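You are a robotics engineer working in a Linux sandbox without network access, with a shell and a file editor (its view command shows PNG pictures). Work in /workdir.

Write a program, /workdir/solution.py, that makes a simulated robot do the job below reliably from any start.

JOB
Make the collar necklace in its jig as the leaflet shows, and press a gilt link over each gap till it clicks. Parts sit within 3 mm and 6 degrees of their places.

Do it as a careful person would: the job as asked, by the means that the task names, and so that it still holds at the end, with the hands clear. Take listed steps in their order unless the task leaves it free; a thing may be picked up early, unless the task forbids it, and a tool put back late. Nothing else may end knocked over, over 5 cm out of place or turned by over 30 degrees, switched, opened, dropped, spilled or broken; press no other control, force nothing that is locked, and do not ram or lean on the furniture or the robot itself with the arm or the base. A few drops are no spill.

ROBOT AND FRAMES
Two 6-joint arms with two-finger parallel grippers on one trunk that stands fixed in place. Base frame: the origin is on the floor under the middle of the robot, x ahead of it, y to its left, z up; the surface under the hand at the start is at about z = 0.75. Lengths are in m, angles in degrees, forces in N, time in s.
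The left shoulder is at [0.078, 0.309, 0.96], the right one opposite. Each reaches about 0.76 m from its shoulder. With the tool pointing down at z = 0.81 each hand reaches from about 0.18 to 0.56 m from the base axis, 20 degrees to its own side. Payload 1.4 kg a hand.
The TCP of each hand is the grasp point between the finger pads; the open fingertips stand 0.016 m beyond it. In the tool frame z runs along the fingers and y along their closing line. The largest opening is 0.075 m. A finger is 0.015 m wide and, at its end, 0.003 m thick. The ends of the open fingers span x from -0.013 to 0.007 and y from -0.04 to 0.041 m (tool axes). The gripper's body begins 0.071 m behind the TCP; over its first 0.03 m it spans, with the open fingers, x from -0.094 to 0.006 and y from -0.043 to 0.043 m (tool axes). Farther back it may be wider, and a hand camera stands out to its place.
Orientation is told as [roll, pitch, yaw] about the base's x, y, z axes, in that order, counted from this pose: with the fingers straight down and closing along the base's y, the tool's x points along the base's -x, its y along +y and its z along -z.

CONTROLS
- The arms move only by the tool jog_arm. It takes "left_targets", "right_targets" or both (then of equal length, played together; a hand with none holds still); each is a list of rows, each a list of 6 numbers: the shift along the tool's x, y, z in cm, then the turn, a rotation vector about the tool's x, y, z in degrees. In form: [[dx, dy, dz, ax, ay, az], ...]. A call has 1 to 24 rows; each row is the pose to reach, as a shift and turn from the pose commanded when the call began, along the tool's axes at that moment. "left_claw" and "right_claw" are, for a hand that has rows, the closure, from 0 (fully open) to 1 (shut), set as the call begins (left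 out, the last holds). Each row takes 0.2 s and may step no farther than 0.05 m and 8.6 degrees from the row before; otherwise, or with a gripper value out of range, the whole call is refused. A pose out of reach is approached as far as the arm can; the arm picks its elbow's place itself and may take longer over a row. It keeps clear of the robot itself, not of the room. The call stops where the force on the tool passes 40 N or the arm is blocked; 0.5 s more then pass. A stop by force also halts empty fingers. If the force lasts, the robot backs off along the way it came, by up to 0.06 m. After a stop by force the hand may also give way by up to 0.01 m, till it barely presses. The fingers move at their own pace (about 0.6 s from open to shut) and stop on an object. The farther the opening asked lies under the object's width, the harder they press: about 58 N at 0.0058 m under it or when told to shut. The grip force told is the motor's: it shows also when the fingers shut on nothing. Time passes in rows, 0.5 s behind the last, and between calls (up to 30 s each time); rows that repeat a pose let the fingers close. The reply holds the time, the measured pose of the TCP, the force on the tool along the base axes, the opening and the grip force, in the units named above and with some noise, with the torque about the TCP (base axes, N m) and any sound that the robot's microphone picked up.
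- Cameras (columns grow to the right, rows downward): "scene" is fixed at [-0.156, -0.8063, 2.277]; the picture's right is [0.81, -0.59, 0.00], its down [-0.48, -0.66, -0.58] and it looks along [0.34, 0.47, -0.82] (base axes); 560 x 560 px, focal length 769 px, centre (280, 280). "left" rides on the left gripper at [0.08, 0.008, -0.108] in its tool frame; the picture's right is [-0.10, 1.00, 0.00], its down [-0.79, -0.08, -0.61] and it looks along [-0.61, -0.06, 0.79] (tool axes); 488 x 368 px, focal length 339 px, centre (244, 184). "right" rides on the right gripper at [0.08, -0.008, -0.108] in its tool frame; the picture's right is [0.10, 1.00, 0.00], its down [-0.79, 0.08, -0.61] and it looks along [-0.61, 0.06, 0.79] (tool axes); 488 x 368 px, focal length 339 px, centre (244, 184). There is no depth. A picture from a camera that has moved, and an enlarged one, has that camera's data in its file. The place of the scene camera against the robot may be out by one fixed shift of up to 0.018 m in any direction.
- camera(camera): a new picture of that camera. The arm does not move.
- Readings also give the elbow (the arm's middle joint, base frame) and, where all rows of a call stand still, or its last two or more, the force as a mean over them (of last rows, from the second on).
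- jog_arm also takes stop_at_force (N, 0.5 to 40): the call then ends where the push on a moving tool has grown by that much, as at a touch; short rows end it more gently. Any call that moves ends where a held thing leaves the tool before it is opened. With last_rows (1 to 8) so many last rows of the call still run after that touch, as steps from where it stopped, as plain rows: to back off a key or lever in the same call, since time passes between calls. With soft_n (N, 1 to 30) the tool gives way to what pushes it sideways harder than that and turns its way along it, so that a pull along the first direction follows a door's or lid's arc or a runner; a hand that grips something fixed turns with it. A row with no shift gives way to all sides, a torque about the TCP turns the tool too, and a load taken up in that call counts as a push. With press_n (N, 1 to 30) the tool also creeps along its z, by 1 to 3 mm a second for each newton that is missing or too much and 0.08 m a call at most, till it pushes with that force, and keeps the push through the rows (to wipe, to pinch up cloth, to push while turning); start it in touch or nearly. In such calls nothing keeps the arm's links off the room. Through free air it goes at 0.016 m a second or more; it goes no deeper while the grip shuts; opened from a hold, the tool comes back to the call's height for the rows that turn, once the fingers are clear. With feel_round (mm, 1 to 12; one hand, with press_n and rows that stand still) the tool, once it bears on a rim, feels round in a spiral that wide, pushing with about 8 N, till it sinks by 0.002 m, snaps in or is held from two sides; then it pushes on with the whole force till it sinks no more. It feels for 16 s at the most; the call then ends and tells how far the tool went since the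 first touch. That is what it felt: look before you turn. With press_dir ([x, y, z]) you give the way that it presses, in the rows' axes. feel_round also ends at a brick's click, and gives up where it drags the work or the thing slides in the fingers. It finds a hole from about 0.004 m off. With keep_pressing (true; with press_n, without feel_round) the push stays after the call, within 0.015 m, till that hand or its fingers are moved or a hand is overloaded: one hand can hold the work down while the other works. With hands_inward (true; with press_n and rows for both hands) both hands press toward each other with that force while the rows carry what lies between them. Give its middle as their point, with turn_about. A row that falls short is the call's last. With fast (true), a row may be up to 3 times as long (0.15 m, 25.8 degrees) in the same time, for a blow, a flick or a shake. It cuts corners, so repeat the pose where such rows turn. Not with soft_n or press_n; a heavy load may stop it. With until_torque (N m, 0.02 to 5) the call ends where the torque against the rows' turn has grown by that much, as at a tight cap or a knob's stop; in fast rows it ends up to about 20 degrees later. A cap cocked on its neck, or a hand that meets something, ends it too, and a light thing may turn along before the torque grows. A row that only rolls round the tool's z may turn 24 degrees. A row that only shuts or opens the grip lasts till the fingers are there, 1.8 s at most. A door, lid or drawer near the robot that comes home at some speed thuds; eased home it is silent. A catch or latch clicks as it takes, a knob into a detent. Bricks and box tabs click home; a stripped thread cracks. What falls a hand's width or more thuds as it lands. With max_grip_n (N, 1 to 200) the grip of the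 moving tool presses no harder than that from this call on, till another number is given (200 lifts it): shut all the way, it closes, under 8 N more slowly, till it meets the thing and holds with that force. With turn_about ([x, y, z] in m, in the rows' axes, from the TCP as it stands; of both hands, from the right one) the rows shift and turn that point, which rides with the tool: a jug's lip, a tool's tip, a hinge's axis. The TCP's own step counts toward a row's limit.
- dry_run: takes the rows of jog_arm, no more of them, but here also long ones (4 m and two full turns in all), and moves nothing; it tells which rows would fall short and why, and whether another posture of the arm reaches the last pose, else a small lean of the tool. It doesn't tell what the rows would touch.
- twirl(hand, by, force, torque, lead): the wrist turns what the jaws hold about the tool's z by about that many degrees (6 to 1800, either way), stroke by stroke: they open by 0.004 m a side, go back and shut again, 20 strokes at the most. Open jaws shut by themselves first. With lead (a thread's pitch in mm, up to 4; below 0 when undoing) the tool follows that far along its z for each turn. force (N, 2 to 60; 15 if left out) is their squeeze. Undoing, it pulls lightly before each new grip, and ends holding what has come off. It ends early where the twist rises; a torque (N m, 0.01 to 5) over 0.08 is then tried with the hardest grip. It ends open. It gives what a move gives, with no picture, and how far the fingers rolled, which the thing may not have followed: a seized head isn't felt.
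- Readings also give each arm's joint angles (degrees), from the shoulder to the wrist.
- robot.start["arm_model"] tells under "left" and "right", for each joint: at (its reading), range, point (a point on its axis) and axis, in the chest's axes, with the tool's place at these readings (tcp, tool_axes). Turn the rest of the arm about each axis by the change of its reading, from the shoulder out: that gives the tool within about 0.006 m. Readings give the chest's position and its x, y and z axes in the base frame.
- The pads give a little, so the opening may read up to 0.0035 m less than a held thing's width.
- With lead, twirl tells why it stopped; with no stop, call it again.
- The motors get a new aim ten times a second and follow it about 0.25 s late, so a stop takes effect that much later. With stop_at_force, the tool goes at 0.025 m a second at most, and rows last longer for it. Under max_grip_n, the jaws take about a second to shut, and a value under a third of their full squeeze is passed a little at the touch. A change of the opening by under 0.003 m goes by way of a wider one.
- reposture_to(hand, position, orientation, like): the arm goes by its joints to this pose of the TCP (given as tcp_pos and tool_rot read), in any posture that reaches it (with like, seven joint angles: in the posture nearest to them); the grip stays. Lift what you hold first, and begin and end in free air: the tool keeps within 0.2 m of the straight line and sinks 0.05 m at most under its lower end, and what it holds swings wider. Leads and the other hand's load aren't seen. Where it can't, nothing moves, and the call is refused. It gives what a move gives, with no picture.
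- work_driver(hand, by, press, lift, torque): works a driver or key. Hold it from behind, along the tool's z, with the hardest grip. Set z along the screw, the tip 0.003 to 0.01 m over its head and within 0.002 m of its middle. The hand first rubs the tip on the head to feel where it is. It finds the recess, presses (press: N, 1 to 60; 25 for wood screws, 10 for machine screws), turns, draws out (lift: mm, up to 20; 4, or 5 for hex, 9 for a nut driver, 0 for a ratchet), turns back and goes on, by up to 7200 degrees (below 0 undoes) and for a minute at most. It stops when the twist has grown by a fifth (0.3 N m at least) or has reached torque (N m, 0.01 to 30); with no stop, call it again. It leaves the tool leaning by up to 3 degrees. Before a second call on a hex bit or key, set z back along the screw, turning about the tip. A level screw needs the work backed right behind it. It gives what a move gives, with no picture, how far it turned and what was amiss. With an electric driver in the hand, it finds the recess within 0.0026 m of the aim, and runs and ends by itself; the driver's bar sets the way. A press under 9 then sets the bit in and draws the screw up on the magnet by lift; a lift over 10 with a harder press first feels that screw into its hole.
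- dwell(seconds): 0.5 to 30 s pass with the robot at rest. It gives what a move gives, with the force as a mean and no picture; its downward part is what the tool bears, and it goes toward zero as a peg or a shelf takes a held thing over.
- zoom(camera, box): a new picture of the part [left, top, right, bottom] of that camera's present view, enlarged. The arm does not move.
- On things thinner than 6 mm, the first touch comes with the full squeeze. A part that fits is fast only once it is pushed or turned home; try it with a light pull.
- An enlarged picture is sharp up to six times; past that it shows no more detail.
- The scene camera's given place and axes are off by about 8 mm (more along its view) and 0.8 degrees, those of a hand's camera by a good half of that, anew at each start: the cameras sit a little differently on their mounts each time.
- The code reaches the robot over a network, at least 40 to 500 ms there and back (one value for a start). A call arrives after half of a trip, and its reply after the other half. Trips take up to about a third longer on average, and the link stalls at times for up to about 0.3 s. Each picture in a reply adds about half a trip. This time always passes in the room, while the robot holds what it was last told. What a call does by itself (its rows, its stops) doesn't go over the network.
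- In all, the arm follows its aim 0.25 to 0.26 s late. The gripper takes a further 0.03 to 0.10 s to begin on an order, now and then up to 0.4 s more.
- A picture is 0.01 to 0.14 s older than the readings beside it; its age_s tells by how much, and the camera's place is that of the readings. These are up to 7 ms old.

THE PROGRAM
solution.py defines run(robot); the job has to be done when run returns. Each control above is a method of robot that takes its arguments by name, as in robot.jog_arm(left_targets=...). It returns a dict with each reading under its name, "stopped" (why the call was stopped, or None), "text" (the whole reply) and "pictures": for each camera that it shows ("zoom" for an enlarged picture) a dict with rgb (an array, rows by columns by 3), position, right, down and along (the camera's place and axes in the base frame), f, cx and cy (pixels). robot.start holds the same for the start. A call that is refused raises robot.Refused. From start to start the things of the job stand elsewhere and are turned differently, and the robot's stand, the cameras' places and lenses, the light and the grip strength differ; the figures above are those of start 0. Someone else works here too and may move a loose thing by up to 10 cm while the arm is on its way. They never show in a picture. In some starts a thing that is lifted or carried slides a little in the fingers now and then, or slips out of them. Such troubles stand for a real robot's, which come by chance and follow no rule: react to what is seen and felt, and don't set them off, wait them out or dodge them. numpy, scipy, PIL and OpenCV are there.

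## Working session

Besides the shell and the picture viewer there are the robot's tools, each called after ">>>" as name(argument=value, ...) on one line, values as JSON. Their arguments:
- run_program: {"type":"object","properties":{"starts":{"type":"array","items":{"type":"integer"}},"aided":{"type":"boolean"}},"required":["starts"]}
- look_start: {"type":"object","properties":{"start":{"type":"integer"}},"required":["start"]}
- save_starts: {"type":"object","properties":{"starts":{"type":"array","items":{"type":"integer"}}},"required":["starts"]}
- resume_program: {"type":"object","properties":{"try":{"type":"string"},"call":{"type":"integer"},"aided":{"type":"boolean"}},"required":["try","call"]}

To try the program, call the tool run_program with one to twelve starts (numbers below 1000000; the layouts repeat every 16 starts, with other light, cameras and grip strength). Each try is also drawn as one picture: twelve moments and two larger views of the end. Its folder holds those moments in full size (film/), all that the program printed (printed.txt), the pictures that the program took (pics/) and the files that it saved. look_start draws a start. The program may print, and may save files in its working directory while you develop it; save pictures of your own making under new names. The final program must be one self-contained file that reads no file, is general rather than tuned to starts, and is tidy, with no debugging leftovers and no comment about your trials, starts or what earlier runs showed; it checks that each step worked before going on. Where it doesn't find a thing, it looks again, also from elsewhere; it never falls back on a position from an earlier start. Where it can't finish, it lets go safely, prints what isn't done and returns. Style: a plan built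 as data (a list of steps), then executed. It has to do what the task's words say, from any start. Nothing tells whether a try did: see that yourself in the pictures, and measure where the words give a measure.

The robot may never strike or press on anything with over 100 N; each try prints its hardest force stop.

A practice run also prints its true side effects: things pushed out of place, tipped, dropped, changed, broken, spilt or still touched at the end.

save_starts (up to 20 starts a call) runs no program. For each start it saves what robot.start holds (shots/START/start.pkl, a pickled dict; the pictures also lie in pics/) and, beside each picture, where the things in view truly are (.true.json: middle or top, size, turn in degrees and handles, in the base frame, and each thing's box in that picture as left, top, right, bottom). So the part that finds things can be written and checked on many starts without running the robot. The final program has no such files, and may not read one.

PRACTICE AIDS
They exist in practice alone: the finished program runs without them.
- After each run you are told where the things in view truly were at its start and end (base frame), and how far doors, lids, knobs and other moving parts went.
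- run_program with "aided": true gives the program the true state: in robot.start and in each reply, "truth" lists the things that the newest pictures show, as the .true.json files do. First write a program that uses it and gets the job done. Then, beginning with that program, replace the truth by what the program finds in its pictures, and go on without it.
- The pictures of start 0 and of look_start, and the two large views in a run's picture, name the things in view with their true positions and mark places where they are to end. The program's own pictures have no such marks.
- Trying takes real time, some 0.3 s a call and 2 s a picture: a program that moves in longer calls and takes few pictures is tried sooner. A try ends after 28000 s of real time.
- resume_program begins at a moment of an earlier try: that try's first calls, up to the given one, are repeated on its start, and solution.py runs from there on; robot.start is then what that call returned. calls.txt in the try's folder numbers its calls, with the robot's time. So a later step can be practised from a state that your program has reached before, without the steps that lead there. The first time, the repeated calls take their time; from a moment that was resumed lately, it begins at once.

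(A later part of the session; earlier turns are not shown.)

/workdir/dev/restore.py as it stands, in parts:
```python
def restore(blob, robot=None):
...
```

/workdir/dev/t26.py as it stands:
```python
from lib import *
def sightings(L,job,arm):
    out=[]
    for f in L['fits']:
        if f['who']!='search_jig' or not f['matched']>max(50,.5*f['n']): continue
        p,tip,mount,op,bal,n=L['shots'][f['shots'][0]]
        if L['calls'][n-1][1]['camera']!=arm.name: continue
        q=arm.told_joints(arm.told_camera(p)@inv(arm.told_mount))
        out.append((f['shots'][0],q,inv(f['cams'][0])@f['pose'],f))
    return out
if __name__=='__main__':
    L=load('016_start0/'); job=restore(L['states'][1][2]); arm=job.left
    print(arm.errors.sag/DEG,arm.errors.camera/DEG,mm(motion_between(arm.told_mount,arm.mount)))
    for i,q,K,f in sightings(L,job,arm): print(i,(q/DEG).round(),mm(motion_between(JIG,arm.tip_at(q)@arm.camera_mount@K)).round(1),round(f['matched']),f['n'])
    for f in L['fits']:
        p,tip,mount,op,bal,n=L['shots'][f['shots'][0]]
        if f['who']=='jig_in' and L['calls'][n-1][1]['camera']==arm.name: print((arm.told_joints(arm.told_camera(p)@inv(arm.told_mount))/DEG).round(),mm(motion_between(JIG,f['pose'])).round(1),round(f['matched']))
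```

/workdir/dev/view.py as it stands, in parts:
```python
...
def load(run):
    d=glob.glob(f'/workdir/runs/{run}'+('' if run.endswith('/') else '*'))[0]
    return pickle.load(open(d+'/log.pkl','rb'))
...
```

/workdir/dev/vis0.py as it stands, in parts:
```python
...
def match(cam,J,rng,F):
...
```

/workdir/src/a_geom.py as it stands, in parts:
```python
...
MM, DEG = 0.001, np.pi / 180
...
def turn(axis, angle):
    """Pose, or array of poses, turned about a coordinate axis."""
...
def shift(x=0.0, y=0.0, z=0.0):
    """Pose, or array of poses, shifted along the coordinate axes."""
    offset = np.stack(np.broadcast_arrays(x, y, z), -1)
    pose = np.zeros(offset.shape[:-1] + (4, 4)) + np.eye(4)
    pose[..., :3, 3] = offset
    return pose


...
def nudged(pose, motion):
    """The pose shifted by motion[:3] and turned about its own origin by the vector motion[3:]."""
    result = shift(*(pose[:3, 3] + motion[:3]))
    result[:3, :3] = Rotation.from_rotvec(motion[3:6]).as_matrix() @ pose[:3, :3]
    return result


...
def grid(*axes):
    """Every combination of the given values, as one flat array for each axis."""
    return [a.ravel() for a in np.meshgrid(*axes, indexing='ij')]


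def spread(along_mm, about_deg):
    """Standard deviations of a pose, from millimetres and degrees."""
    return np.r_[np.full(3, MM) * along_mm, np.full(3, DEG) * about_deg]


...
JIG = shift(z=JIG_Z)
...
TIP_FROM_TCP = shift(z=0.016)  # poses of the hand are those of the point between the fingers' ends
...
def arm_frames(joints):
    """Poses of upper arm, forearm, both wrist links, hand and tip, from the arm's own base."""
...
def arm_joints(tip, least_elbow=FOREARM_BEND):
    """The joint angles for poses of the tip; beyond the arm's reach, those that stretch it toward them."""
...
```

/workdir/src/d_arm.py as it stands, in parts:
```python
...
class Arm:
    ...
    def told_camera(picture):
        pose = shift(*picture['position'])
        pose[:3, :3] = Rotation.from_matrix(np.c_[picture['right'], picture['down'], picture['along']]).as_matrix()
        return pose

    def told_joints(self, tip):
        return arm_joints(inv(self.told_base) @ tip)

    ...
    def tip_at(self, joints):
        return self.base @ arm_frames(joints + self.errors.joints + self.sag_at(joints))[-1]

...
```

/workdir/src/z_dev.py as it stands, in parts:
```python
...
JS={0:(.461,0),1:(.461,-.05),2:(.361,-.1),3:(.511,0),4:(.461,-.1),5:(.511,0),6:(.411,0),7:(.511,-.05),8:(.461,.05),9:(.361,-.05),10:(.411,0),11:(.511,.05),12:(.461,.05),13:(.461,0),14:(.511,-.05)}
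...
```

```bash
cd /workdir/dev; cat > t28.py <<'E'
from t26 import *
L=load('016_start0/'); job=restore(L['states'][1][2]); arm=job.left; J=shift(.461,0,0)
def show(q,K,tag):
    tcp=inv(TIP_FROM_TCP); told=arm.told_base@arm_frames(q)[-1]@tcp; true=J@JIG@inv(K)@inv(arm.camera_mount)@tcp; model=J@arm.tip_at(q)@tcp
    a,b=(true-told)[:3,3]/MM,(model-told)[:3,3]/MM
    print(tag,(q/DEG).round(),(told[:3,3]/MM).round(),a.round(1),norm(a).round(1),'model',b.round(1),norm(b).round(1))
for i,q,K,f in sightings(L,job,arm): show(q,K,i)
for f in L['fits']:
    p,tip,mount,op,bal,n=L['shots'][f['shots'][0]]
    if f['who']=='jig_in' and L['calls'][n-1][1]['camera']==arm.name and norm(f['pose'][:2,3])>.0025: show(arm.told_joints(arm.told_camera(p)@inv(arm.told_mount)),inv(f['cams'][0])@f['pose'],'j')
E
python3 t28.py | sed 's/  */ /g'
```

```text
0 [-33. -11. 116. 52. 4. 5.] [286. 144. 974.] [ 0.8 15.2 -12.1] 19.5 model [ 1.1 15.5 -11.5] 19.3
1 [-51. 61. 40. 78. -18. 77.] [445. -27. 879.] [ 8.7 20.6 -9. ] 24.1 model [ 8. 19.5 -9.3] 23.1
2 [ -25. 47. 56. 72. 18. -106.] [472. 6. 929.] [ -0.8 11. -10.5] 15.2 model [ 0.9 10.8 -10. ] 14.7
3 [-5. 26. 74. 73. 30. 78.] [464. 219. 976.] [-1.4 1.8 -6.8] 7.2 model [-0.8 2.2 -6.4] 6.8
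7 [-63. 23. 88. 57. -29. -83.] [288. -57. 938.] [ 9.4 25.6 -15.1] 31.1 model [ 9. 26. -14.9] 31.3
8 [-36. 32. 88. 40. 12. 103.] [465. 15. 882.] [ 1.3 16. -14.7] 21.8 model [ 1.5 16.5 -16.1] 23.1
9 [-41. 19. 121. 1. -12. -69.] [397. -2. 861.] [ 3.5 20.4 -21.3] 29.7 model [ 2.8 19.9 -21.3] 29.3
10 [-26. 61. 42. 72. 26. 32.] [474. 37. 853.] [-4.6 15.3 -9.1] 18.4 model [ 1.3 12.9 -5.6] 14.1
11 [ -9. -11. 120. 39. 25. 78.] [393. 217. 986.] [ 0.7 3.4 -15.5] 15.9 model [ 0.6 4. -16. ] 16.5
12 [-54. 54. 42. 80. -26. -50.] [373. -56. 908.] [ 7.8 23.2 -8.9] 26.0 model [ 6.9 22.4 -8.7] 25.0
13 [-23. 34. 97. 22. 29. 1.] [445. 51. 851.] [ -0.9 12.6 -11.7] 17.2 model [ -0.7 12.7 -12. ] 17.5
j [-33. 59. 49. 53. 29. -2.] [460. -53. 859.] [ -0.1 17.8 -10.9] 20.9 model [ 2.6 15.6 -11.6] 19.6
j [-39. 66. 32. 76. -13. 38.] [489. 33. 862.] [-0.5 21.6 -7.9] 23.0 model [ 4.6 16.9 -7.3] 18.9
j [-23. 58. 46. 74. 24. 92.] [517. 80. 857.] [-4.1 13. -7.4] 15.5 model [-0. 10.9 -7.6] 13.3
j [-48. 68. 38. 60. -8. 100.] [494. -89. 823.] [ 5.2 23.6 -15.2] 28.5 model [ 6.5 20.2 -16.6] 26.9
j [-50. 60. 43. 61. -8. 87.] [473. -90. 872.] [ 5.9 22.4 -16.5] 28.5 model [ 7.1 19.8 -16.6] 26.8
j [-41. 64. 35. 68. -11. 66.] [515. -3. 869.] [ 2.8 21.7 -11. ] 24.5 model [ 5.2 16.9 -12.1] 21.5
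j [-43. 62. 43. 58. -29. -12.] [498. -10. 858.] [ 4. 21.5 -11.2] 24.6 model [ 5.2 18.7 -11.5] 22.6
j [ -29. 70. 35. 62. 8. -100.] [537. -43. 825.] [ -4.6 20.1 -13.5] 24.7 model [ 1.1 13.9 -14.4] 20.0
j [-27. 61. 40. 62. 11. -86.] [533. -18. 877.] [ -3.8 15.3 -13.6] 20.8 model [ 1. 12. -13.6] 18.2
j [-24. 64. 37. 54. 27. -9.] [542. 0. 872.] [ -2.3 9.6 -16.6] 19.3 model [ 1.9 11. -12.6] 16.9
```

```bash
cd /workdir/dev; cat > t29.py <<'E'
from t26 import *
import os,re
A=[]
for run in sorted(os.listdir('/workdir/runs')):
    if not os.path.exists(f'/workdir/runs/{run}/notes.txt') or run[:3] in('014','015'): continue
    st=int(run.split('start')[1].split('_')[0])
    for l in open(f'/workdir/runs/{run}/notes.txt'):
        m=re.match(r'\[.*?\] (left|right) \[(.*?)\] \[(.*?)\]',l)
        if m and st%16 in JS and len(m[2].split())==6 and len(m[3].split())==6: A.append((st,1 if m[1]=='left' else -1,np.array(m[2].split(),float)*spread(1,1),np.array(m[3].split(),float)*DEG,run))
A=list({a[:2]:a for a in A}.values()); print(len(A))
x,y,z=grid(np.arange(.2,.56,.02),np.arange(0,.5,.02),np.arange(.74,1.1,.03)); E=[]
for st,side,b,j,run in A:
    tb=shift(.06,.3*side,.96); told=shift(x,y*side,z)@turn(Y,np.pi); q=arm_joints(inv(tb)@told@TIP_FROM_TCP); told=tb@arm_frames(q)[-1]@inv(TIP_FROM_TCP)
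    E.append((shift(*JS[st%16])@nudged(tb,b)@arm_frames(q+j)[-1]@inv(TIP_FROM_TCP)-told)[:,:3,3]/MM)
E=np.array(E); r=np.sqrt((E[...,:2]**2).sum(2).mean(0))
for k in np.argsort(r)[:4]: print(x[k],y[k],z[k],r[k])
k=r.argmin()
for a,e in zip(A,E): print(a[:2],e[k].round(1),'base',((a[2][:3]+np.r_[JS[a[0]%16],0])/MM).round(),(a[2][3:]/DEG),a[3]/DEG)
E
python3 t29.py | sed 's/  */ /g'
```

```text
8
0.3999999999999999 0.3 1.1000000000000003 1.4927486772557386
0.41999999999999993 0.3 1.1000000000000003 1.5017500152313334
0.3799999999999999 0.3 1.1000000000000003 1.5095909342234755
0.4399999999999999 0.3 1.1000000000000003 1.5149793960788511
(0, 1) [ 0.2 -0.3 3. ] base [24. 4. -3.] [ 0.5 -1. -0.3] [-0. -0.2 2.4 4.5 0.7 0.9]
(0, -1) [-0.7 0.9 1.6] base [-11. -0. 2.] [-0.3 -0.4 -0.2] [-0. -0. 0.2 -2.7 -0.5 0.3]
(6, 1) [ 2.1 -0.6 4.6] base [-0. -3. 1.] [ 0.2 -0.5 -0.3] [ 0. -0.3 0.2 -1. -1. 2.6]
(6, -1) [1.1 0.3 2.7] base [ 1. -1. 0.] [-0.1 -0.6 0.3] [ 0. -0.2 0.7 -0.5 0.9 3.1]
(2, 1) [-0. -1.2 0.8] base [ 1. -3. 0.] [ 0.4 -1. -0.1] [ 0. 0.4 1.3 -0.5 -0.6 2. ]
(2, -1) [1.6 0.9 1.7] base [-2. 1. -0.] [-0.1 -0.9 0.6] [ 0. 0.5 -0. -1. 1.8 2.1]
(7, 1) [-1.8 -1.5 3. ] base [ 5. 1. -1.] [ 0.5 -0. -0.1] [-0. -0.8 0.4 1.1 -0.4 -1.8]
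(7, -1) [-0.1 0.6 2.3] base [ 9. -3. -2.] [-0.2 -1. 0.2] [ 0. 0.1 0.9 1.5 -0.1 2.6]
```

```bash
cd /workdir && wc -l src/*.py && cat build.sh && cat src/a_geom.py
```

```text
  277 src/a_geom.py
  314 src/b_vision.py
  135 src/c_room.py
  238 src/d_arm.py
  213 src/e_bench.py
  112 src/f_plan.py
  257 src/g_job.py
   65 src/z_dev.py
 1611 total
#!/bin/bash
# build.sh [experiment.py]  -> dev build ; build.sh final -> clean
cd /workdir
if [ "$1" = final ]; then cat src/[a-y]_*.py | grep -v '^ *note(' > solution.py
else { cat src/[a-y]_*.py; echo "main = globals().get('run')"; cat src/z_dev.py $@; } > solution.py; fi
python3 -m py_compile solution.py && wc -l solution.py
"""Makes the collar necklace in its jig: nine plaques into their pockets, nine links over the gaps.

All work is planned in the work frame: the base frame's height, but with its origin under the jig's
middle and the big pocket toward -x. Each arm learns where it stands in that frame from pictures of
the jig. Poses are 4 x 4 matrices, lengths are metres and angles are radians.
"""
import copy
import itertools
from collections import Counter, namedtuple

import cv2
import numpy as np
from numpy.linalg import inv, norm
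from scipy.optimize import least_squares
from scipy.spatial.transform import Rotation

MM, DEG = 0.001, np.pi / 180
X, Y, Z = 0, 1, 2

# ---------------------------------------------------------------------------------------- the plan

Step = namedtuple('Step', 'action kind bearing', defaults=(None, None))

# The leaflet's order. Bearings are degrees round the jig's middle; the big pocket is at 180.
PLAN = [
    Step('calibrate'),
    Step('survey'),
    Step('lay', 'white', 180),
    Step('lay', 'red', 140), Step('lay', 'red', -140),
    Step('lay', 'green', 100), Step('lay', 'green', -100),
    Step('lay', 'blue', 60), Step('lay', 'blue', -60),
    Step('lay', 'yellow', 20), Step('lay', 'yellow', -20),
    Step('survey'),
    *(Step('join', 'link', gap) for gap in (160, 120, 80, 40, 0, -40, -80, -120, -160)),
    Step('withdraw'),
]


class Setback(Exception):
    """An action did not turn out as meant; the step may be tried again."""


# ---------------------------------------------------------------------------------------- geometry

def turn(axis, angle):
    """Pose, or array of poses, turned about a coordinate axis."""
    angle = np.asarray(angle, float)
    pose = np.zeros(angle.shape + (4, 4)) + np.eye(4)
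    i, j = (axis + 1) % 3, (axis + 2) % 3
    pose[..., i, i] = pose[..., j, j] = np.cos(angle)
    pose[..., j, i], pose[..., i, j] = np.sin(angle), -np.sin(angle)
    return pose


def shift(x=0.0, y=0.0, z=0.0):
    """Pose, or array of poses, shifted along the coordinate axes."""
    offset = np.stack(np.broadcast_arrays(x, y, z), -1)
    pose = np.zeros(offset.shape[:-1] + (4, 4)) + np.eye(4)
    pose[..., :3, 3] = offset
    return pose


def carried(pose, points):
    """Points given in a pose's own frame, in the outer frame."""
    return points @ pose[..., :3, :3].swapaxes(-1, -2) + pose[..., None, :3, 3]


def nudged(pose, motion):
    """The pose shifted by motion[:3] and turned about its own origin by the vector motion[3:]."""
    result = shift(*(pose[:3, 3] + motion[:3]))
    result[:3, :3] = Rotation.from_rotvec(motion[3:6]).as_matrix() @ pose[:3, :3]
    return result


def motion_between(start, end):
    """The motion with which nudged() takes start to end."""
    spin = Rotation.from_matrix(end[:3, :3] @ start[:3, :3].T).as_rotvec()
    return np.r_[end[:3, 3] - start[:3, 3], spin]


def unit(vectors):
    return vectors / np.maximum(norm(vectors, axis=-1, keepdims=True), 1e-12)


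def ramp(value, zero, one):
    return np.clip((value - zero) / (one - zero), 0, 1)


def grid(*axes):
    """Every combination of the given values, as one flat array for each axis."""
    return [a.ravel() for a in np.meshgrid(*axes, indexing='ij')]


def spread(along_mm, about_deg):
    """Standard deviations of a pose, from millimetres and degrees."""
    return np.r_[np.full(3, MM) * along_mm, np.full(3, DEG) * about_deg]


def mirrored(half_mm):
    half = np.array(half_mm) * MM
    return np.r_[half, half[::-1] * [-1, 1]]


def rectangle(x0, x1, y0, y1):
    return np.array([[x0, y0], [x1, y0], [x1, y1], [x0, y1]])


def circle(radius, count=12):
    angle = np.arange(count) * 2 * np.pi / count
    return radius * np.c_[np.cos(angle), np.sin(angle)]


def widened(outline, margin):
    """A convex, anticlockwise outline with all its edges moved outward."""
    normal = unit(np.roll(outline, -1, 0) - outline)[:, ::-1] * [1, -1]
    before = np.roll(normal, 1, 0)
    return outline + margin * (normal + before) / (1 + (normal * before).sum(1))[:, None]


def level(outline, z):
    return np.c_[outline, np.full(len(outline), z)]


def along_edges(corners, pitch):
    """Points spread over the edges of a closed polygon, and the edge's direction at each."""
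    edges = np.roll(corners, -1, 0) - corners
    ends = np.cumsum(norm(edges, axis=1))
    run = np.arange(pitch / 2, ends[-1], pitch)
    index = np.searchsorted(ends, run)
    direction = unit(edges)[index]
    return (corners + edges)[index] - direction * (ends[index] - run)[:, None], direction


# ----------------------------------------------------------------------------------------- the kit

TABLE_Z, BOARD_Z, RAIL_Z, JIG_Z = 0.750, 0.758, 0.768, 0.770
JIG_RADIUS, RING_RADIUS = 0.126, 0.0617
RIM_HEIGHT = 3 * MM
RIM_SLOPE = np.array([(0.38, 0), (0.38, 1.6), (1.4, 2.6)]) * MM  # a rim's inner side: out from the plaque, and up
RIM_BACK = np.array([(3.35, 0), (3.35, 1.6), (3.35, 2.6)]) * MM
PLAQUE_HEIGHT = 10.8 * MM
HOLE_ACROSS, HOLE_OUT = 16.25 * MM, 13.2 * MM
LINK_SIZE, PEG_LENGTH, PEG_SPAN = np.array([29, 12, 9]) * MM, 8 * MM, 21.2 * MM
SLOT_XS, SLOT_YS = (-0.03, 0.03, 0.09), (-0.325, -0.155)
SMALL_OUTLINE = mirrored([(18.8, 0), (29.7, 30), (25.8, 33.95)])
BIG_OUTLINE = mirrored([(18.8, 0), (29.7, 30), (26.85, 46.85), (13.8, 56.85)])

# solids: convex point sets; top: corners of the sharp-edged top face, if there is one.
Shape = namedtuple('Shape', 'solids top size')


def plaque_shape(outline):
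    """A plaque about its middle: y points away from the jig's middle, z out of the painted face."""
    size = np.r_[np.ptp(outline, axis=0), PLAQUE_HEIGHT]
    top = level(outline - [0, size[Y] / 2], PLAQUE_HEIGHT / 2)
    return Shape([np.r_[top, top * [1, 1, -1]]], top, size)


def link_shape():
    """A link about the middle of its bar: x runs along the bar, the pegs point to -z."""
    rounding = 2.5 * MM
    ways = unit(np.array(grid(*[(-1, -0.5, -0.01, 0.01, 0.5, 1)] * 3)).T)
    bar = np.sign(ways) * (LINK_SIZE / 2 - rounding) + ways * rounding
    peg = np.vstack([level(circle(radius * MM), -LINK_SIZE[Z] / 2 - part * PEG_LENGTH)
                     for radius, part in ((1.8, 0), (2.0, 0.6), (0.6, 1))])
    return Shape([bar, peg + [PEG_SPAN / 2, 0, 0], peg - [PEG_SPAN / 2, 0, 0]], None, LINK_SIZE)


PAINTS = ('red', 'green', 'blue', 'yellow')
SHAPES = dict.fromkeys(PAINTS, plaque_shape(SMALL_OUTLINE))
SHAPES.update(white=plaque_shape(BIG_OUTLINE), link=link_shape())
POCKETS = {step.bearing: step.kind for step in PLAN if step.action == 'lay'}


def seat_of(kind, bearing):
    """Where a part belongs."""
    if kind == 'link':
        radius = (RING_RADIUS + HOLE_OUT) * np.cos(20 * DEG) + HOLE_ACROSS * np.sin(20 * DEG)
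        height = PLAQUE_HEIGHT + LINK_SIZE[Z] / 2
    else:
        radius, height = RING_RADIUS + SHAPES[kind].size[Y] / 2, PLAQUE_HEIGHT / 2
    return turn(Z, (bearing - 90) * DEG) @ shift(0, radius, JIG_Z + height)


def toe_in(kind):
    """How a part is held in its seat: a plaque leans on its inner edge, so that the pocket's taper guides it."""
    toe = shift(0, -SHAPES[kind].size[Y] / 2, -PLAQUE_HEIGHT / 2)
    return np.eye(4) if kind == 'link' else toe @ turn(X, 6 * DEG) @ inv(toe)


def pocket_outline(bearing):
    kind = POCKETS[bearing]
    return carried(seat_of(kind, bearing), SHAPES[kind].top)[:, :2]


def rim_sections():
    """Cross sections of the pockets' rims over the jig's floor, and the rim's direction at each."""
    sections, directions = [], []
    for bearing in POCKETS:
        outline = level(pocket_outline(bearing), 0)
        for index, (a, b) in enumerate(zip(outline, np.roll(outline, -1, 0))):
            if index == len(outline) - 2 or norm(b - a) < 0.01:
                continue
            out = np.cross(unit(b - a), [0, 0, 1])
            back = RIM_BACK if index else RIM_SLOPE * [-1, 1] - [2 * a @ out, 0]  # neighbours' rims lie back to back
            for part in np.linspace(0.15, 0.85, int(norm(b - a) / 0.005)):
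                sections.append([a + (b - a) * part + out * across + [0, 0, up] for across, up in np.r_[RIM_SLOPE, back]])
                directions.append(unit(b - a))
    return np.array(sections), np.array(directions)


RIMS, RIM_DIRECTIONS = rim_sections()
JIG = shift(z=JIG_Z)


# --------------------------------------------------------------------------------------- the robot

UPPER_ARM, FOREARM, FOREARM_BEND, WRIST_LINK, SHOULDER_OUT = 0.264, 0.25224, 13.76 * DEG, 0.07395, 0.02
TIP_FROM_TCP = shift(z=0.016)  # poses of the hand are those of the point between the fingers' ends
TIP_FROM_WRIST = shift(0.044, 0, 0.1823)
JOINT_LOW = np.array([-135, -60, 27, -82, -80, -114]) * DEG
JOINT_HIGH = np.array([135, 112, 165, 82, 80, 114]) * DEG
WIDEST = 0.075

# Sections of a finger in mm: height over its end, back edge, front edge, thickness.
FINGER = np.array([(0, -5.5, 6, 2.2), (25, -30.5, 6, 7.2), (48, -55, 6, 15.5), (65, -96, 6, 22),
                   (87, -96, 6, 24)]) * MM


def arm_frames(joints):
    """Poses of upper arm, forearm, both wrist links, hand and tip, from the arm's own base."""
    q = np.moveaxis(joints, -1, 0)
    upper = turn(Z, q[0]) @ shift(SHOULDER_OUT) @ turn(Y, q[1])
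    fore = upper @ shift(z=UPPER_ARM) @ turn(Y, q[2])
    pitch = fore @ shift(-FOREARM * np.sin(FOREARM_BEND), 0, FOREARM * np.cos(FOREARM_BEND)) @ turn(Y, q[3])
    wrist = pitch @ shift(z=WRIST_LINK) @ turn(X, q[4])
    hand = wrist @ turn(Z, q[5])
    return upper, fore, pitch, wrist, hand, hand @ TIP_FROM_WRIST


def arm_joints(tip, least_elbow=FOREARM_BEND):
    """The joint angles for poses of the tip; beyond the arm's reach, those that stretch it toward them."""
    x, y, z = np.moveaxis((tip @ inv(TIP_FROM_WRIST))[..., :3, 3], -1, 0)
    swing = np.arctan2(y, x)
    local = turn(Z, -swing) @ tip
    pitch = np.arctan2(local[..., 0, 2], local[..., 2, 2]) % (2 * np.pi)
    side = -np.arcsin(local[..., 1, 2].clip(-1, 1))
    rest = turn(X, -side) @ turn(Y, -pitch) @ local
    out, up = np.hypot(x, y) - SHOULDER_OUT - WRIST_LINK * np.sin(pitch), z - WRIST_LINK * np.cos(pitch)
    cosine = ((out ** 2 + up ** 2 - UPPER_ARM ** 2 - FOREARM ** 2) / (2 * UPPER_ARM * FOREARM)).clip(-1, 1)
    bend = np.maximum(np.arccos(cosine), least_elbow - FOREARM_BEND)
    lift = np.arctan2(out, up) - np.arctan2(FOREARM * np.sin(bend), UPPER_ARM + FOREARM * np.cos(bend))
    elbow = bend + FOREARM_BEND
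    roll = np.arctan2(rest[..., 1, 0], rest[..., 0, 0])
    return np.stack([swing, lift, elbow, pitch - lift - elbow, side, roll], -1)


def gravity_torques(joints):
    """Roughly what the arm's own weight puts on each joint but the first, in N m."""
    frames = arm_frames(joints)[:5]
    masses = ((1.47, (0, 0, 0.13)), (1.0, (-0.03, 0, 0.12)), (0.47, (0, 0, 0.06)), (0.4, (0, 0, 0)),
              (0.9, (0.009, 0, 0.071)))
    centres = [(mass, (frame @ shift(*centre))[..., :3, 3]) for frame, (mass, centre) in zip(frames, masses)]
    torques = []
    for index, (frame, axis) in enumerate(zip(frames, (Y, Y, Y, X, Z))):
        moment = sum(mass * (centre - frame[..., :3, 3]) for mass, centre in centres[index:])
        torques.append((np.cross(moment, [0, 0, -9.81]) * frame[..., :3, axis]).sum(-1))
    return np.stack(torques, -1)


def finger_solids(opening, pieces=len(FINGER) - 1):
    """Convex pieces of both fingers, from their ends up."""
    return [np.array([(x, side * (opening / 2 + 0.2 * MM + y), -up) for up, back, front, thick in FINGER[i:i + 2]
                      for x in (back, front) for y in (0, thick)])
            for side in (-1, 1) for i in range(pieces)]
```

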